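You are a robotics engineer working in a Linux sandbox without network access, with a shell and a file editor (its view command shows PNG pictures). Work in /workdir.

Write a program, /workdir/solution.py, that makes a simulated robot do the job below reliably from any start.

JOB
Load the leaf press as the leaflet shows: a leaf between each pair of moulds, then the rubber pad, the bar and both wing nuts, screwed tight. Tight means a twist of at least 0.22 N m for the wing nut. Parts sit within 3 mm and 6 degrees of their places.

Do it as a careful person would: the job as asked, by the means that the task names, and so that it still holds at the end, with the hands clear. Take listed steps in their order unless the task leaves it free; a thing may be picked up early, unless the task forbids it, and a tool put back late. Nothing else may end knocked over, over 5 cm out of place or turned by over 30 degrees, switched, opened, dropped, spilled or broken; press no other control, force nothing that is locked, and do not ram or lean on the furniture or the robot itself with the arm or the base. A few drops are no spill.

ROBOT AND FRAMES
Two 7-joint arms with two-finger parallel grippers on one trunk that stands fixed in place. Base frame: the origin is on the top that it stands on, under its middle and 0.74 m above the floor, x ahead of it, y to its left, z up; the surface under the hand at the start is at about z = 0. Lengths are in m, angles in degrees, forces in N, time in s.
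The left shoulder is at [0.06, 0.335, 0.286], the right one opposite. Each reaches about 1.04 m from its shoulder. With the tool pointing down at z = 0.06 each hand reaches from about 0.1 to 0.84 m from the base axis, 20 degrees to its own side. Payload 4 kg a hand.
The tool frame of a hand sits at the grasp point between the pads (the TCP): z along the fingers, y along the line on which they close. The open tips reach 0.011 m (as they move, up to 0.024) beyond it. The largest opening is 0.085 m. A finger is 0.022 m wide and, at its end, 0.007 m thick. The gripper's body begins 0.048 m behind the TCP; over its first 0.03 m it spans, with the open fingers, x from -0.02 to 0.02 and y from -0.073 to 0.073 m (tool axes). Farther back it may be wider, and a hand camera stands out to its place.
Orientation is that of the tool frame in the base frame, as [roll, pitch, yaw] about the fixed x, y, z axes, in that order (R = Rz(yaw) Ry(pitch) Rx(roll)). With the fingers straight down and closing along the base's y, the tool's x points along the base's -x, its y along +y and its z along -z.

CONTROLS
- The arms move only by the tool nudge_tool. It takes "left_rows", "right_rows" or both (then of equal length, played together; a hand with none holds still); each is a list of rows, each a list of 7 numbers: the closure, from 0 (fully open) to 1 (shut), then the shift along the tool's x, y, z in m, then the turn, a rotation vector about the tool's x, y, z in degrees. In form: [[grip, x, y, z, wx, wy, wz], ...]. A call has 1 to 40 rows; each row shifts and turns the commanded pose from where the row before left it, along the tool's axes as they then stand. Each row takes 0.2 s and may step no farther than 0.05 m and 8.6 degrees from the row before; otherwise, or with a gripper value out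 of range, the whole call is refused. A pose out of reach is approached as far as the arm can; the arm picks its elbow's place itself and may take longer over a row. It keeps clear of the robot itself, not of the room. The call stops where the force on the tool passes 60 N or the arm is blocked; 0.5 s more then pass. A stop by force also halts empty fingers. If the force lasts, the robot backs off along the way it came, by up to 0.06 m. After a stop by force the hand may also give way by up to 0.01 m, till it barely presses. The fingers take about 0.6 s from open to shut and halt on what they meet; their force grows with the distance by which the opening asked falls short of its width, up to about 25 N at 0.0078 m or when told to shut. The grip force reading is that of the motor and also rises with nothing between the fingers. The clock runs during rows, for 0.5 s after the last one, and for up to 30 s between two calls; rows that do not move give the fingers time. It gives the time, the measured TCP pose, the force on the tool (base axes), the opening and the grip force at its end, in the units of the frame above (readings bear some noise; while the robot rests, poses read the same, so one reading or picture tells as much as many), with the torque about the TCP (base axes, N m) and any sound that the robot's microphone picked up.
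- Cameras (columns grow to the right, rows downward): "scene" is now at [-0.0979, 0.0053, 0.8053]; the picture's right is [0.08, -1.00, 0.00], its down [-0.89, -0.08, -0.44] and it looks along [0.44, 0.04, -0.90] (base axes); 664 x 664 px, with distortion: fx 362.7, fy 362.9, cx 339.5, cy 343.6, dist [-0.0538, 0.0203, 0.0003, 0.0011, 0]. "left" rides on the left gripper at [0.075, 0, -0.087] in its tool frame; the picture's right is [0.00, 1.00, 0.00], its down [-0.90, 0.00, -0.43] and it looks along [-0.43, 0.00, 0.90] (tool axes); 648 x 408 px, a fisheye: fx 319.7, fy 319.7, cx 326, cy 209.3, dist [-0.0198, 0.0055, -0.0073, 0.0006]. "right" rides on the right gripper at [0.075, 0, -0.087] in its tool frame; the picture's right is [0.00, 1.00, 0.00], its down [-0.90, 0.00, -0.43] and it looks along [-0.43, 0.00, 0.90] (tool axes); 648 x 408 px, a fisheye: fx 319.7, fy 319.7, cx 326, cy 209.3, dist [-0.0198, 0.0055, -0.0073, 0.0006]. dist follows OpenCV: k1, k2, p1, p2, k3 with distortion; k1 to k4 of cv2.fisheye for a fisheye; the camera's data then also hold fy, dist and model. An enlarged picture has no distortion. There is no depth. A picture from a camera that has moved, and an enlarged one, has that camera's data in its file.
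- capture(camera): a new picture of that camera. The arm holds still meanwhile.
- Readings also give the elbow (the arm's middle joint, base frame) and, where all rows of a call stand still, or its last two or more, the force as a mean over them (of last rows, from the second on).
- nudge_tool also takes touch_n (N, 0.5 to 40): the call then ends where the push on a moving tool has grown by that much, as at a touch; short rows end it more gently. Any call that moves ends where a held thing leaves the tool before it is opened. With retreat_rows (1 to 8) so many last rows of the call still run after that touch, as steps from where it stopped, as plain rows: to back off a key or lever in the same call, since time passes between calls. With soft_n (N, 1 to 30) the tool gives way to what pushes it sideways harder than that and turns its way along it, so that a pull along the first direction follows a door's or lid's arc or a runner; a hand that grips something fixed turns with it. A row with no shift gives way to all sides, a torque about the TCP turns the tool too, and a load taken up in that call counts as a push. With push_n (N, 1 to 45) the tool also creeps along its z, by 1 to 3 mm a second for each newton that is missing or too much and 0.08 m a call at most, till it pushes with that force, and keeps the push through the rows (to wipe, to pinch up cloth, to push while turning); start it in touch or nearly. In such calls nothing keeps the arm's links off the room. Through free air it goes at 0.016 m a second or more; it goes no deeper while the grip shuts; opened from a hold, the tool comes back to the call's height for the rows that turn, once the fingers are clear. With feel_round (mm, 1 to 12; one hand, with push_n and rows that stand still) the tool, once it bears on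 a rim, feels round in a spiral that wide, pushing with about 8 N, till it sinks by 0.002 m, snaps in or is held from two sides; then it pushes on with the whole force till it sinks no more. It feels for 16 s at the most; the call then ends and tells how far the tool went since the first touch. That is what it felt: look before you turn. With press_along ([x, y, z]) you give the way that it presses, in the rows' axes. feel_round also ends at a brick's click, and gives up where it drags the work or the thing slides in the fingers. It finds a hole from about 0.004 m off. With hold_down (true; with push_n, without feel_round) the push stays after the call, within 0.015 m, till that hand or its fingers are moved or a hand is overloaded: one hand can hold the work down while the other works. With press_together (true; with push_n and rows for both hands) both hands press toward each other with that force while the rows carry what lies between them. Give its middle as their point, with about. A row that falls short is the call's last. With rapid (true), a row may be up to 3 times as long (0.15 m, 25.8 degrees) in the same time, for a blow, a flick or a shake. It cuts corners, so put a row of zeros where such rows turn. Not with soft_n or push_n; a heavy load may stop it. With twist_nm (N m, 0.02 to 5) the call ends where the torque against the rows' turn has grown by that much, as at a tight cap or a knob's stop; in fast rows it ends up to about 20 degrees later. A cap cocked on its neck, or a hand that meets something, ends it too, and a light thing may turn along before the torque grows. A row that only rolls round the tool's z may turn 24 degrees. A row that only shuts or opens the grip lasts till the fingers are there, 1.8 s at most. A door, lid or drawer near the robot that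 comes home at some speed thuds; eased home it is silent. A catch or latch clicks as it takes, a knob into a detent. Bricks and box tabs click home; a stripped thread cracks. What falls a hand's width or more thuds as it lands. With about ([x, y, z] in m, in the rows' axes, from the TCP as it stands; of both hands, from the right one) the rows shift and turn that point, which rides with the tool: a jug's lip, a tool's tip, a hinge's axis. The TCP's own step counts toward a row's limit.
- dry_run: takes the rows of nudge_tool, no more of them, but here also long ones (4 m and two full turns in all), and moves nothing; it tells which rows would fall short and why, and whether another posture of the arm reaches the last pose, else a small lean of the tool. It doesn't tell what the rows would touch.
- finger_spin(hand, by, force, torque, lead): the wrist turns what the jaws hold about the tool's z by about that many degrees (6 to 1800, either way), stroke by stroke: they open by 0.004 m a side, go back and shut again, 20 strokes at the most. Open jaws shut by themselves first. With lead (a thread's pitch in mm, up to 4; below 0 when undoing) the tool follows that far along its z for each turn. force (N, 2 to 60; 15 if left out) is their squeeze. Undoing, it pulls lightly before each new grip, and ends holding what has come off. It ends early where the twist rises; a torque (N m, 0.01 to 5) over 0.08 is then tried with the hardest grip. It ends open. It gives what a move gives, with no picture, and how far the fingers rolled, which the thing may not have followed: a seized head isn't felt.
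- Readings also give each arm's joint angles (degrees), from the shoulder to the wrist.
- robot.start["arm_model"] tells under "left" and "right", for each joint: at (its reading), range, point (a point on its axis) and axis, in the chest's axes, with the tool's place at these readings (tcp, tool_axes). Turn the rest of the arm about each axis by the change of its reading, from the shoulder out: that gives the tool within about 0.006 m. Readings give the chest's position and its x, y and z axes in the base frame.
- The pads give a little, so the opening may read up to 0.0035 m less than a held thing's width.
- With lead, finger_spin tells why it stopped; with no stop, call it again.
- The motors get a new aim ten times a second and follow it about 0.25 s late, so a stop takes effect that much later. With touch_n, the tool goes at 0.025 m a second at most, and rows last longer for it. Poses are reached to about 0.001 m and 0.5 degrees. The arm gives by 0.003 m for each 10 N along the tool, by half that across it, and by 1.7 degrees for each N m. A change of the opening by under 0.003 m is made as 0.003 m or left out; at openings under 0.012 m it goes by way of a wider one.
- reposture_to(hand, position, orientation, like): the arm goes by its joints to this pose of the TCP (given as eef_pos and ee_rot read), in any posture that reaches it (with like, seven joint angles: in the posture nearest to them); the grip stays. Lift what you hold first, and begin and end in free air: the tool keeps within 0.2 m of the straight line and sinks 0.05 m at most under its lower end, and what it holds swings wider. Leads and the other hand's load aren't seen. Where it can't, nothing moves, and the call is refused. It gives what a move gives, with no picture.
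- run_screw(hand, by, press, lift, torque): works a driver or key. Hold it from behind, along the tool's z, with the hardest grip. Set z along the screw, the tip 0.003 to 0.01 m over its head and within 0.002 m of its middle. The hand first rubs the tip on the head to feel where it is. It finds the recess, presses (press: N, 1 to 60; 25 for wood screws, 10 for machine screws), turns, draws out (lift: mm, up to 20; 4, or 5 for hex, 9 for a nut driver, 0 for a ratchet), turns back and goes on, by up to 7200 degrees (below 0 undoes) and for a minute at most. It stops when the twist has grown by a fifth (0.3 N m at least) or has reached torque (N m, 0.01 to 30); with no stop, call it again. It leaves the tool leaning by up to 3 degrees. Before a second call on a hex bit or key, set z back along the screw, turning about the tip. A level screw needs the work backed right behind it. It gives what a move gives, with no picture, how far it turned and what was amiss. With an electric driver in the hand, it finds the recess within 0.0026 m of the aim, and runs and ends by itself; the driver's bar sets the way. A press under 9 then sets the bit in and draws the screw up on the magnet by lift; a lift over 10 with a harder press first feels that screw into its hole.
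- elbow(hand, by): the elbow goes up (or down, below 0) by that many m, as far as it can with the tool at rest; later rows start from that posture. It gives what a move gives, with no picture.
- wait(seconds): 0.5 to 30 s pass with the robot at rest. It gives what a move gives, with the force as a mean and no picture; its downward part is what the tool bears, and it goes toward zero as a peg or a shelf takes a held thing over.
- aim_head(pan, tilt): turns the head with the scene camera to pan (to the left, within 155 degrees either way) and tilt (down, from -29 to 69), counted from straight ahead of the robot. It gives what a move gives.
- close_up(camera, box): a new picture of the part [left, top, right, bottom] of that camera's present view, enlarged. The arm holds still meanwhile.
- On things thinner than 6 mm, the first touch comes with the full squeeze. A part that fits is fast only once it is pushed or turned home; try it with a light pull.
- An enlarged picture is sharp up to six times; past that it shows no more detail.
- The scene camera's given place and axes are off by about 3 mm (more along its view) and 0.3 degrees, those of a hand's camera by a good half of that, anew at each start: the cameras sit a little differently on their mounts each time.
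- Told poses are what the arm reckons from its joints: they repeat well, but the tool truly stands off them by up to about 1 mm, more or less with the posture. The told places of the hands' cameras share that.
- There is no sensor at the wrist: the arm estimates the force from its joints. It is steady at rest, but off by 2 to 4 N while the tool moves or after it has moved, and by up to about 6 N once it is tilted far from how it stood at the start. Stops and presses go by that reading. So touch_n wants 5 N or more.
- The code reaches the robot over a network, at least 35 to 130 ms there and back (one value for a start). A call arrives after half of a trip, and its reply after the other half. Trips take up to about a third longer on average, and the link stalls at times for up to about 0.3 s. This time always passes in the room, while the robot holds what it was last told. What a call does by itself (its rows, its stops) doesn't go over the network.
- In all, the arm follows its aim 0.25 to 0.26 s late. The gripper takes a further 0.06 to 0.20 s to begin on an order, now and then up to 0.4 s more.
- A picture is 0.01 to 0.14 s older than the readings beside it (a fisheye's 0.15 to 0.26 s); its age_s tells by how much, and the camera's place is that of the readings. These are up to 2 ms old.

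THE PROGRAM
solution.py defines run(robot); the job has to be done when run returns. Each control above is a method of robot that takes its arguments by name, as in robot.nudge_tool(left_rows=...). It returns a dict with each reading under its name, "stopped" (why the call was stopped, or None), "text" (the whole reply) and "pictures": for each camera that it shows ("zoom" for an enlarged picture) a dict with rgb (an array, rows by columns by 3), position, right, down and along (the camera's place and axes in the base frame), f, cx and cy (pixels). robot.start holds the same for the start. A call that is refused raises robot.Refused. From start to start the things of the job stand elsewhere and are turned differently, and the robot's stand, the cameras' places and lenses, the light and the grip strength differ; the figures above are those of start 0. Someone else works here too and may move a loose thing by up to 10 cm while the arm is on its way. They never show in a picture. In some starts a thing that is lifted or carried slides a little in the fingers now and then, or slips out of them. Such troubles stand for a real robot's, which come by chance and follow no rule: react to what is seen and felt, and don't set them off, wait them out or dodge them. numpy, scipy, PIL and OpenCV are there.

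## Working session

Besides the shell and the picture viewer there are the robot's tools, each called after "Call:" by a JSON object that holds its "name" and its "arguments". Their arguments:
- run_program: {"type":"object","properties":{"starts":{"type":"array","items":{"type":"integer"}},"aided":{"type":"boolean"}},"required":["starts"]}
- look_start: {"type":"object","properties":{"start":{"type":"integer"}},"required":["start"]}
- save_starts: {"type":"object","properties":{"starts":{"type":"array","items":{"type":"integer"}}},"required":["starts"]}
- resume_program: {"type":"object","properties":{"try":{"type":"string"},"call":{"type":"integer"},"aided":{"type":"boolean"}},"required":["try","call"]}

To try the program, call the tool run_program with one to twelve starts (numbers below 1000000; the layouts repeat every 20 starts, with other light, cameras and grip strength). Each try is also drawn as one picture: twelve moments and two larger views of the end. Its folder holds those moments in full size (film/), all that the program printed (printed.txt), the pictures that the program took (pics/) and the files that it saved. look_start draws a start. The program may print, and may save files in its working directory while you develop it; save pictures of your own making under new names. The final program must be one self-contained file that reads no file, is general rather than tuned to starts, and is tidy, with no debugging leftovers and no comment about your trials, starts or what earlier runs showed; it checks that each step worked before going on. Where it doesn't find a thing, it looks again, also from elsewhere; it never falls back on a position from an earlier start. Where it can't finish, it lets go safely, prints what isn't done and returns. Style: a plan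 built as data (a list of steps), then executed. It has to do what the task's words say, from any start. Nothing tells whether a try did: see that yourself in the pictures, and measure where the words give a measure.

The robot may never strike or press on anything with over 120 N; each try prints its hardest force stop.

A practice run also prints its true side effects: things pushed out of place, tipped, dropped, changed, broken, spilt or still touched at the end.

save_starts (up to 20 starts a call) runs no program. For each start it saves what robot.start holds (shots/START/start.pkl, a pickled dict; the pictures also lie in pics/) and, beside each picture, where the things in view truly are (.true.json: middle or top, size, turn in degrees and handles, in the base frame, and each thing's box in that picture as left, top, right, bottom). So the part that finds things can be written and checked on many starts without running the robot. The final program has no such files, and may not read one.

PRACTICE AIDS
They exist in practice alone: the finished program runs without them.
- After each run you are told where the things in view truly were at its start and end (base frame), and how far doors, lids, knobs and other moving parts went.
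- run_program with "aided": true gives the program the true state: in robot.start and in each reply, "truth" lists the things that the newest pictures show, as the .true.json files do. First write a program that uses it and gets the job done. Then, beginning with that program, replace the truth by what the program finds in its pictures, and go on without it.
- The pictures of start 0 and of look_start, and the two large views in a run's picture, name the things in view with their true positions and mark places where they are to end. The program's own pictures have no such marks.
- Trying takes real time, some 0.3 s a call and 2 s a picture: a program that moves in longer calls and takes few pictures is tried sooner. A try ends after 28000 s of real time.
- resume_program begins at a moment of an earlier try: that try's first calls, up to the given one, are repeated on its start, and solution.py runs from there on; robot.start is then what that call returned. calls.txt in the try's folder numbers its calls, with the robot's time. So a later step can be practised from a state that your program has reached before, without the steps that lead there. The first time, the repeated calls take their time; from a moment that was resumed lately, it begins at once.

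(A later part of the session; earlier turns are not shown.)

```bash
cd /workdir && cat dev/build.sh && dev/build.sh && python3 dev/lint.py; wc -l solution.py
```

```text
#!/bin/bash
# usage: dev/build.sh [extra.py ...]   (no extras: final build, with the debug lines stripped)
cd /workdir
python3 - "$@" <<'P'
import glob,sys,re
parts=[open(f).read().strip('\n') for f in sorted(glob.glob('dev/src/*.py'))+sys.argv[1:]]
text='\n\n\n'.join(parts)+'\n'
if len(sys.argv)==1:
    text=''.join(l for l in text.splitlines(True) if not (l.strip().startswith('note(') or l.rstrip().endswith('#dbg')))
open('solution.py','w').write(text)
P
python3 -m py_compile solution.py && wc -l solution.py
2099 solution.py
unused def run
2099 solution.py
```

```bash
cd /workdir && sed -n 1,520p solution.py
```

```text
"""Load the leaf press: lower moulds, leaves, upper moulds, pad, bar and wing nuts.

Parts are found by fitting their edges to pictures. Grips are chosen against a model of
the bench and of the arms, and each step is checked by eye or by touch.
Lengths are in metres unless multiplied by MM; angles are in degrees.
"""
import itertools
from collections import Counter
from contextlib import suppress
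from dataclasses import dataclass
from functools import lru_cache

import cv2
import numpy as np
from scipy.spatial.transform import Rotation

MM = 0.001


class Trouble(Exception):
    """A step did not go as it should."""


# ---------------------------------------------------------------- geometry

def pose(x=0.0, y=0.0, z=0.0, yaw=0.0, pitch=0.0, roll=0.0):
    out = np.eye(4)
    out[:3, :3] = Rotation.from_euler("xyz", [roll, pitch, yaw], degrees=True).as_matrix()
    out[:3, 3] = x, y, z
    return out


def moved(frame, points):
    return np.asarray(points) @ frame[:3, :3].T + frame[:3, 3]


def inverse(frame):
    return np.linalg.inv(frame)


def raised(frame, height):
    return pose(z=height) @ frame


def yaw_of(frame):
    return np.degrees(np.arctan2(frame[1, 0], frame[0, 0]))


def tilt_of(frame):
    return np.degrees(np.arccos(np.clip(frame[2, 2], -1, 1)))


def turn_between(a, b):
    """Rotation vector from frame a to frame b, in the axes of a."""
    return Rotation.from_matrix(a[:3, :3].T @ b[:3, :3]).as_rotvec(degrees=True)


def gap_between(a, b):
    return np.linalg.norm(a[:2, 3] - b[:2, 3])


def height_over(a, b):
    return a[2, 3] - b[2, 3]


def wrapped(angle, period=360.0):
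    return (angle + period / 2) % period - period / 2


def unit(vectors):
    return vectors / np.maximum(np.linalg.norm(vectors, axis=-1, keepdims=True), 1e-12)


def rectangle(length, width, x=0.0, y=0.0):
    return np.array([[-1, -1], [1, -1], [1, 1], [-1, 1]]) * [length / 2, width / 2] + [x, y]


def circle(radius, x=0.0, y=0.0, corners=32):
    angle = np.arange(corners) * 2 * np.pi / corners
    return radius * np.stack([np.cos(angle), np.sin(angle)], 1) + [x, y]


def lens(length, width, corners=16):
    """Outline of a leaf, pointed at both ends."""
    u = np.linspace(-1, 1, corners + 1)[:-1]
    side = np.stack([u * length / 2, -width / 2 * (1 - np.abs(u) ** 2.06)], 1)
    return np.vstack([side, -side])


class Prism:
    """A convex solid: an anticlockwise outline (mm) between two heights (mm)."""

    def __init__(self, outline, low, high, frame=None):
        frame = np.eye(4) if frame is None else frame
        count = len(outline)
        foot = moved(frame, np.c_[outline, np.full(count, low)] * MM)
        top = moved(frame, np.c_[outline, np.full(count, high)] * MM)
        up = np.tile(frame[:3, 2], (count, 1))
        sides = unit(np.cross(np.roll(top, -1, 0) - top, up))
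        self.normals = np.vstack([sides, up[:1], -up[:1]])
        self.offsets = np.sum(self.normals * np.vstack([top, top[:1], foot[:1]]), 1)
        self.starts = np.vstack([top, foot, foot])
        self.ends = np.vstack([np.roll(top, -1, 0), np.roll(foot, -1, 0), top])
        self.faces = np.stack([np.vstack([sides] * 3),
                               np.vstack([up, -up, np.roll(sides, 1, 0)])], 1)

    def hides(self, points, eye):
        """Which points cannot be seen from the eye for this solid."""
        outside = points @ self.normals.T - self.offsets + 0.1 * MM
        rate = (eye - points) @ self.normals.T
        crossing = -outside / np.where(np.abs(rate) < 1e-12, 1e-12, rate)
        enters = np.where(rate < 0, crossing, 0.0).max(1)
        leaves = np.where(rate >= 0, crossing, 1.0).min(1)
        return enters < leaves

    def distance(self, points):
        return (points @ self.normals.T - self.offsets).max(-1)


class Shape:
    """What a thing looks like: the edges of its solids and the curves on its faces.

    A mark is (outline in mm, height in mm, weight); at height 0 it is on the underside.
    Edges lower than `floor` (mm) are left out, because shadows blur them.
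    """

    def __init__(self, solids=(), marks=(), spacing=1.5, floor=-np.inf):
        self.solids = list(solids)
        lines = [(a, b, faces, 1.0) for solid in self.solids
                 for a, b, faces in zip(solid.starts, solid.ends, solid.faces)]
        for outline, height, weight in marks:
            ring = np.c_[outline, np.full(len(outline), height)] * MM
            sides = np.array([[0, 0, 1.0], [0, 0, -1.0]]) * (1 if height > 0 else -1)
            lines += [(a, b, sides, weight) for a, b in zip(ring, np.roll(ring, -1, 0))]
        points, tangents, faces, weights = [], [], [], []
        for a, b, face_pair, weight in lines:
            length = np.linalg.norm(b - a) / (spacing * MM)
            count = max(1, round(length))
            for share in (np.arange(count) + 0.5) / count:
                points.append(a + share * (b - a))
                tangents.append(unit(b - a))
                faces.append(face_pair)
                weights.append(weight * length / count)
        keep = np.array(points)[:, 2] > floor * MM
        self.points, self.tangents, self.faces, self.weights = (
            np.array(v)[keep] for v in (points, tangents, faces, weights))
        bend = np.sum(self.faces[:, 0] * self.faces[:, 1], 1)
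        self.crease, self.drawn = bend < 0.5, bend < -0.99

    def outline(self, frame, eye, hidden_by=()):
        """Visible edge points, tangents and weights, in the thing's own axes."""
        own_eye = moved(inverse(frame), eye)
        facing = np.einsum("nkj,nj->nk", self.faces, own_eye - self.points) > 0
        seen = np.where(self.crease, facing.any(1), facing[:, 0] != facing[:, 1])
        seen = np.where(self.drawn, facing[:, 0], seen)
        for solid in self.solids:
            seen &= self.drawn | ~solid.hides(self.points, own_eye)
        for place, solid in hidden_by:
            back = inverse(place)
            seen &= ~solid.hides(moved(back @ frame, self.points), moved(back, eye))
        return self.points[seen], self.tangents[seen], self.weights[seen]


# ---------------------------------------------------------------- the things on the bench
# A part's origin is the middle of its underside, with x along its length.
# The press's x points away from the robot and its y along the row of seats.

SEAT_Y = (99 * MM, -99 * MM, 33 * MM, -33 * MM)
STUD_Y = (148 * MM, -148 * MM)
PLATE_TOP, POCKET_DEPTH, PAD_SEAT, BAR_SEAT, NUT_SEAT = np.array([16, 1.5, 42, 51, 66.5]) * MM
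THREAD_START, STUD_TOP, THREAD_PITCH = np.array([74.3, 86, 1.25]) * MM


def block(length, width, high, low=0.0, x=0.0, y=0.0):
    return Prism(rectangle(length, width, x, y), low, high)


def post(radius, high, low=0.0, x=0.0, y=0.0, corners=24):
    return Prism(circle(radius, x, y, corners), low, high)


def holes(radius, spread, height, weight):
    return [(circle(radius, end * spread), height, weight) for end in (1, -1)]


@dataclass(eq=False)
class Kind:
    """A sort of part. `face` serves to find it and `shape` to measure it from close by.

    `tint` bounds its brightness, red over green and green over blue, each as the
    logarithm of the ratio to the table's. `engraving` tells which way up a mould lies.
    """
    name: str
    count: int
    size: tuple
    face: Shape
    shape: Shape
    tint: tuple
    solids: list = None
    rest: float = 0.0
    engraving: Shape = None

    def __post_init__(self):
        self.solids = self.solids or [block(*self.size)]
        self.length, self.width, self.height = np.array(self.size) * MM
        self.long = self.length > 0.1
        self.body = Shape(self.solids[:1]) if self.engraving or self.long else self.shape

    def resting(self, roll=0.0, rock=0.0, pitch=0.0):
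        """Its frame when it lies over the origin, rolled about its length and rocked about its axis."""
        attitude = pose(roll=roll, pitch=pitch) @ pose(yaw=rock)
        corners = moved(attitude, np.vstack([solid.starts for solid in self.solids]))
        return pose(*-moved(attitude, [0, 0, self.height / 2])[:2], -corners[:, 2].min()) @ attitude


def strip(name, length, height, tint):
    body = [block(length, 40, height)]
    return Kind(name, 1, (length, 40, height), Shape(body, holes(5, 148, height, 1), spacing=3),
                Shape(body, holes(5, 148, height, 6), floor=height - 1), tint)


def wing(side):
    outline = np.array([[7.1, 2.4], [18.5, 9.1], [19.1, 10.5], [20.6, 19.5], [20.1, 21.5],
                        [17.8, 23], [13.2, 23], [11.7, 21.8], [7.1, 10.8]])
    return Prism(outline, -1.75, 1.75, pose(yaw=90 - 90 * side, roll=90))


LOWER_MARKS = [(rectangle(52.5, 30.6), 14, 0.5), (lens(49.7, 27), 12.5, 2)]
LOWER_PINS = [post(2.5, 22, 14, x=end * 33.5) for end in (1, -1)]
LOWER = Kind("lower mould", 4, (80, 44, 14),
             Shape(marks=[(rectangle(80, 44), 14, 1), (lens(49.7, 27), 13, 2)], spacing=2),
             Shape([block(80, 43.9, 14)], LOWER_MARKS, spacing=1, floor=12),
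             ((-1.3, 0.4), (-0.15, 0.12), (-0.25, 0.12)), [block(80, 44, 14), *LOWER_PINS],
             engraving=Shape(marks=LOWER_MARKS))
UPPER = Kind("upper mould", 4, (80, 44, 12),
             Shape(marks=[(rectangle(80, 44), 12, 1), *holes(3.3, 33.5, 12, 1)], spacing=2),
             Shape([block(80, 43.6, 12)], holes(3.3, 33.5, 12, 4), spacing=1, floor=11),
             ((-1.4, 0.6), (-0.1, 0.6), (0.25, 2.0)),
             engraving=Shape(marks=[(rectangle(52, 30), 0, 1), (lens(49.7, 27), 0, 1)]))
LEAF = Kind("leaf", 4, (50, 27, 1), Shape(marks=[(lens(50, 27), 1, 1)], spacing=2),
            Shape([Prism(lens(50, 27), 0, 1)], spacing=1),
            ((-2.2, -0.2), (-1.2, -0.2), (0.3, 2.0)), [Prism(lens(50, 27, 6), 0, 1)], rest=18 * MM)
PAD = strip("rubber pad", 326, 9, ((-1.6, 0.0), (0.55, 2.0), (-0.3, 0.6)))
BAR = strip("bar", 330, 16, ((-2.2, -0.35), (-0.9, -0.12), (-0.25, 0.3)))
HOLE = Shape(marks=[(circle(5), 0.01, 1)], spacing=0.7)
RACK = Kind("rack", 1, (220, 60, 6), Shape(marks=[(rectangle(220, 60), 6, 1)], spacing=3), None,
            ((-1.4, 0.1), (0.1, 0.6), (0.15, 1.0)),
            [block(220, 60, 6)] + [block(12, 36, 18, x=x) for x in (-84, -28, 28, 84)])
NUT_SOLIDS = [post(9.6, 11.2, corners=32), wing(1), wing(-1)]
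NUT = Kind("wing nut", 2, (41, 19, 23), None,
           Shape(NUT_SOLIDS, [(circle(4.3), 11.2, 2)], spacing=1), None, NUT_SOLIDS)
NUT_RESTS = [NUT.resting(*rest) for rest in ((0, 0), (90, 0), (90, 20), (90, -20), (122, 0))]

RIBS = [rib for y in np.array(SEAT_Y) / MM for side in (1, -1)
        for rib in (block(59.6, 2.1, 19.8, 16, y=y + side * 24.2),
                    block(3.5, 31.2, 19.8, 16, x=side * 42.9, y=y))]
STUDS = [post(4, 84.5, 16, y=y / MM) for y in STUD_Y]
STUD = Shape([post(4, -2, -40)], spacing=0.7, floor=-35)
PLATE = block(99.2, 329.3, 16)
PRESS_SOLIDS = [PLATE, block(22, 372, 10), *RIBS, *STUDS]
PRESS_FACE = Shape([PLATE], spacing=3)
PRESS_SHAPE = Shape([PLATE, *RIBS, *STUDS], floor=15)

LEAFLET_LEAN = pose(pitch=-60)
LEAFLET_PRINT = [rectangle(18, 170, 283, 114)] + [
    rectangle(32, 112, x, y) for x in (44, 128, 218) for y in (-135, 0, 135)]
LEAFLET_SOLID = Prism(np.array([[0, 0], [155, 0], [155, 257], [148, 257]]), -210, 210, pose(roll=90))
TABLE_TOP = block(3000, 3000, 0, -100)
ROOM_SOLIDS = [block(100, 3000, 2000, x=450), block(3000, 100, 2000, y=670), block(3000, 800, 11, y=-1000),
               block(140, 200, 80, x=325, y=470)]
ROBOT_SOLIDS = [post(55, 900, corners=12)] + [post(52, 340, x=60, y=y, corners=12) for y in (330, -330)]


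@dataclass(eq=False)
class Part:
    """`astray`: it lies tumbled or on top of something. `unchecked`: its leaf needs a look."""
    kind: Kind
    frame: np.ndarray
    astray: bool = False
    unchecked: bool = False

    @property
    def shape(self):
        return self.kind.body if self.astray else self.kind.shape

    @property
    def solids(self):
        return [(self.frame, solid) for solid in self.kind.solids]

    @property
    def middle(self):
        return moved(self.frame, [0, 0, self.kind.height / 2])

    @property
    def floor(self):
        """The height of what it lies on."""
        return min(moved(self.frame, solid.starts)[:, 2].min() for solid in self.kind.solids)

    @property
    def fallen(self):
        return tilt_of(self.frame) > 45

    @property
    def rocked(self):
        return self.fallen and abs(self.frame[2, 0]) > 0.15


# ---------------------------------------------------------------- the hand

MOUNT = pose(0.075, 0, -0.087, pitch=-25.47) @ pose(yaw=90)
DOWN = pose(pitch=180)
WIDEST, FINGER_END = 0.0853, 0.007


def finger_pads():
    """The open finger pads in the tool's axes; they calibrate the hand's camera."""
    angle = np.radians(np.linspace(0, 90, 6))
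    arc = np.c_[6.1 + 4.87 * np.cos(angle), 5.3 + 4.87 * np.sin(angle)]
    outline = np.vstack([[[-10.97, -27], [10.97, -27]], arc, arc[::-1] * [-1, 1]])
    layers = [(42.6, 44.16), (44.16, 49.23), (-44.16, -42.6), (-49.23, -44.16)]
    frame = pose(x=-0.2 * MM, z=0.3 * MM, roll=90)
    return Shape([Prism(outline, *layer, frame) for layer in layers], spacing=1, floor=-23)


PADS = finger_pads()


def tip_reach(opening):
    """How far the finger tips reach beyond the TCP; they swing on links as they shut."""
    return np.sqrt(0.0575 ** 2 - (0.037 - (WIDEST - opening) / 2) ** 2) - 0.0328


def hand_solids(opening):
    """What of the hand stands in its own camera's way."""
    inner, tip = opening / 2 / MM - 0.7, tip_reach(opening) / MM + 1
    solids = [block(44, 150, -47, -80)]
    for side in (1, -1):
        solids += [block(24, 15, tip, tip - 40, y=side * (inner + 7.5)),
                   block(34, 40, tip - 36, -60, y=side * (inner + 17))]
    return solids


@lru_cache(maxsize=64)
def hand_balls(opening):
    """The hand as balls (x, y, z, radius) in the tool's axes."""
    inner, tip = opening / 2 / MM, tip_reach(opening) / MM
    corners = np.array([(inner, tip, 9), (inner + 7, tip, 9), (inner + 13, tip - 6, 8),
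                        (inner + 13, tip - 27, 8), (inner + 14, tip - 36, 13.5),
                        (inner + 31, tip - 45, 13.5), (62 + inner / 6, -76, 13.5)])
    profile = [(inner, tip - 4, 11), (inner + 7, tip - 4, 11), (inner + 7, tip - 12, 11)]
    for a, b in zip(corners, corners[1:]):
        profile += list(np.linspace(a, b, int(abs(b[0] - a[0]) / 4 + abs(b[1] - a[1]) / 12) + 2))
    balls = [(x * half, side * y, z, 0) for y, z, half in profile
             for side in (1, -1) for x in np.linspace(-1, 1, 5)]
    balls += [(0, y, -67, 20) for y in (-20, 0, 20)] + [(0, 0, z, 46) for z in range(-110, -320, -40)]
    balls += [(78, 0, -100, 24), (55, 0, -108, 20)] + [(56, y, -165, 28) for y in (-28, 0, 28)]
    return np.array(balls) * MM


# ---------------------------------------------------------------- pictures

class View:
    """A picture with its camera, standing at `frame` or else where the robot says."""

    def __init__(self, picture, frame=None, hidden_by=()):
        self.picture, self.frame, self.hidden_by = picture, frame, list(hidden_by)
        self.rgb = np.asarray(picture["rgb"], np.float32)
        if frame is None:
            u, _, v = np.linalg.svd(np.array([picture[k] for k in ("right", "down", "along")]).T)
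            self.frame = pose(*picture["position"])
            self.frame[:3, :3] = u @ v
        self.eye = self.frame[:3, 3]
        self.smooth = cv2.GaussianBlur(self.rgb, (0, 0), 0.8)

    def project(self, points):
        return project(self.picture, moved(inverse(self.frame), points))

    def shows(self, pixels, margin=3):
        height, width = self.rgb.shape[:2]
        return np.all((pixels >= margin) & (pixels < [width - margin, height - margin]), -1)

    def at(self, pixels):
        pixels = pixels.astype(np.float32)
        return cv2.remap(self.smooth, pixels[..., 0], pixels[..., 1], cv2.INTER_CUBIC,
                         borderMode=cv2.BORDER_REPLICATE)

    def visible(self, points):
        seen = self.shows(self.project(points))
        for place, solid in self.hidden_by:
            back = inverse(place)
            seen &= ~solid.hides(moved(back, points), moved(back, self.eye))
        return seen

    def greens(self):
        """This view with green as its only contrast, which tells a leaf from its imprint."""
        red, green, blue = np.log(self.rgb + 8).transpose(2, 0, 1)
        rgb = np.dstack([100 + 80 * (2 * green - red - blue)] * 3)
        return View({**self.picture, "rgb": rgb}, self.frame, self.hidden_by)

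    def colour(self, points):
        return np.median(self.at(self.project(points)[None])[0], 0)


def project(lens_data, points):
    """Pixels of points given in a camera's axes."""
    flat = points[..., :2] / np.maximum(points[..., 2:], 1e-3)
    k = lens_data.get("dist")
    if k is not None and lens_data.get("model") == "fisheye":
        angle = np.arctan2(np.linalg.norm(points[..., :2], axis=-1, keepdims=True), points[..., 2:])
        angle = np.minimum(angle, 1.4)
        flat = unit(points[..., :2]) * angle * np.polyval([*k[::-1], 1], angle ** 2)
    elif k is not None:
        x, y = flat[..., 0], flat[..., 1]
        r2 = x * x + y * y
        gain = np.polyval([k[4], k[1], k[0], 1], np.minimum(r2, 3.0))
        flat = np.stack([x * gain + 2 * k[2] * x * y + k[3] * (r2 + 2 * x * x),
                         y * gain + 2 * k[3] * x * y + k[2] * (r2 + 2 * y * y)], -1)
    focal = [lens_data["f"], lens_data.get("fy", lens_data["f"])]
    return flat * focal + [lens_data["cx"], lens_data["cy"]]


class Chart:
    """A view redrawn square to the xy plane of a frame, true for things in that plane."""

    def __init__(self, view, frame, half, step):
        self.view, self.frame, self.step = view, frame, step
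        counts = np.round(np.broadcast_to(half, 2) / step).astype(int)
        grid = np.mgrid[-counts[0]:counts[0] + 1, -counts[1]:counts[1] + 1].transpose(1, 2, 0)
        self.grid = np.dstack([grid * step, np.zeros(grid.shape[:2])])
        self.points = moved(frame, self.grid)
        self.rgb = np.maximum(view.at(view.project(self.points)), 0)
        seen = view.visible(self.points.reshape(-1, 3)).reshape(grid.shape[:2])
        self.seen = cv2.erode(seen.astype(np.uint8), np.ones((5, 5))) > 0
        level = np.median(self.rgb[self.seen]) if self.seen.any() else 100.0
        tone = cv2.GaussianBlur(np.log(self.rgb + 0.3 * level + 1), (0, 0), 0.8)
        dx, dy = cv2.Sobel(tone, -1, 0, 1), cv2.Sobel(tone, -1, 1, 0)
        edges = np.dstack([(dx * dx - dy * dy).sum(2), 2 * (dx * dy).sum(2)])
        size = np.linalg.norm(edges, axis=2)
        grain = np.median(size[self.seen]) if self.seen.any() else 1.0
        self.edges = (edges * (self.seen / (size + 12 * grain + 1e-4))[..., None]).astype(np.float32)

    def scores(self, shape, attitude):
        """How well a shape in this attitude to the chart suits each cell."""
        eye = moved(inverse(self.frame), self.view.eye)

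        def on_chart(points):
            return (eye + (points - eye) * eye[2] / (eye[2] - points[:, 2:]))[:, :2]

        points, tangents, weights = shape.outline(attitude, eye)
        spots = on_chart(moved(attitude, points))
        along = on_chart(moved(attitude, points + tangents * MM)) - spots
        weights = weights * np.linalg.norm(along, axis=1)
        angle = 2 * np.arctan2(along[:, 1], along[:, 0])
        cells = np.round(spots / self.step).astype(int)
        reach = np.abs(cells).max(0)
        kernel = np.zeros((*(2 * reach + 1), 2), np.float32)
        np.add.at(kernel, tuple((cells + reach).T),
                  -np.c_[np.cos(angle), np.sin(angle)] * (weights / weights.sum())[:, None])
        return sum(cv2.filter2D(self.edges[..., k], -1, kernel[..., k], borderType=cv2.BORDER_CONSTANT) for k in (0, 1))

    def match(self, shape, attitudes, count=1, apart=0.02, others=()):
        """Best places (score, frame) for a shape, here and in other views' charts of the same plane."""
        scores = np.array([np.mean([chart.scores(shape, attitude) for chart in (self, *others)], 0)
                           for attitude in attitudes])
        best, which = scores.max(0), scores.argmax(0)
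        found = []
        for _ in range(count):
            cell = np.unravel_index(best.argmax(), best.shape)
            found.append((float(best[cell]), self.frame @ pose(*self.grid[cell]) @ attitudes[which[cell]]))
            cv2.circle(best, (int(cell[1]), int(cell[0])), int(apart / self.step), -1.0, -1)
        return found


def edge_offsets(view, points, tangents, reach):
    """How far the picture's edges lie off these edge points, across them, in pixels."""
    pixels = view.project(points)
    along = view.project(points + tangents * 0.1 * MM) - pixels
    scale = view.picture["f"] / np.linalg.norm(points - view.eye, axis=1).mean()
    foreshortening = np.linalg.norm(along, axis=1) / (0.1 * MM * scale)
    along = unit(along)
    across = along[:, ::-1] * [1, -1]
    reach = max(reach * scale, 1.5)
    steps = np.arange(-np.ceil(reach) - 2, np.ceil(reach) + 2.25, 0.5)
    lines = pixels[:, None] + steps[None, :, None] * across[:, None]
    profile = sum(view.at(lines + k * along[:, None]) for k in (-2, -1, 0, 1, 2)) / 5
    slope = np.linalg.norm(profile[:, 2:] - profile[:, :-2], axis=2)
    steps = steps[1:-1]
    peaks = np.zeros_like(slope)
    middle = slope[:, 1:-1]
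    peaks[:, 1:-1] = middle * (middle >= slope[:, :-2]) * (middle > slope[:, 2:])
    pick = (peaks * np.exp(-(steps / reach) ** 2)).argmax(1).clip(1, len(steps) - 2)
    rows = np.arange(len(pick))
    before, peak, after = (slope[rows, pick + k] for k in (-1, 0, 1))
    offsets = steps[pick] + 0.25 * ((after - before) / np.maximum(2 * peak - before - after, 1e-6)).clip(-1, 1)
    clarity = peaks[rows, pick] ** 2 / (peaks[rows, pick] ** 2 + (0.02 * profile.mean((1, 2)) + 1.5) ** 2)
    return pixels, across, offsets, clarity, np.minimum(foreshortening, 1) * view.shows(pixels), scale


# The ways in which a thing may move in a fit: rows of a shift and a turn, in the base axes.
FREE = np.eye(6)
FLAT, LEVEL, SHIFT = FREE[[0, 1, 5]], FREE[[0, 1, 2, 5]], FREE[:3]


def nudged(frame, change):
    """The frame shifted and turned (radians) about its origin, along the base axes."""
    out = frame.copy()
    out[:3, :3] = Rotation.from_rotvec(change[3:]).as_matrix() @ frame[:3, :3]
    out[:3, 3] += change[:3]
    return out


def fit(shape, frame, views, freedom=LEVEL, reach=2 * MM, stiffness=0.02):
    """Move a shape until its edges lie on the pictures' edges.

    Returns the frame and the share of its visible edges that the pictures bear out.
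    """
    prior = stiffness * freedom ** 2 @ [1e6, 1e6, 1e6, 1e3, 1e3, 1e3]
    total, support = np.zeros(len(freedom)), 0.0
    for width in np.geomspace(reach, 0.35 * MM, 8):
        rows, errors, weights, agree, whole = [], [], [], 0.0, 1e-9
```

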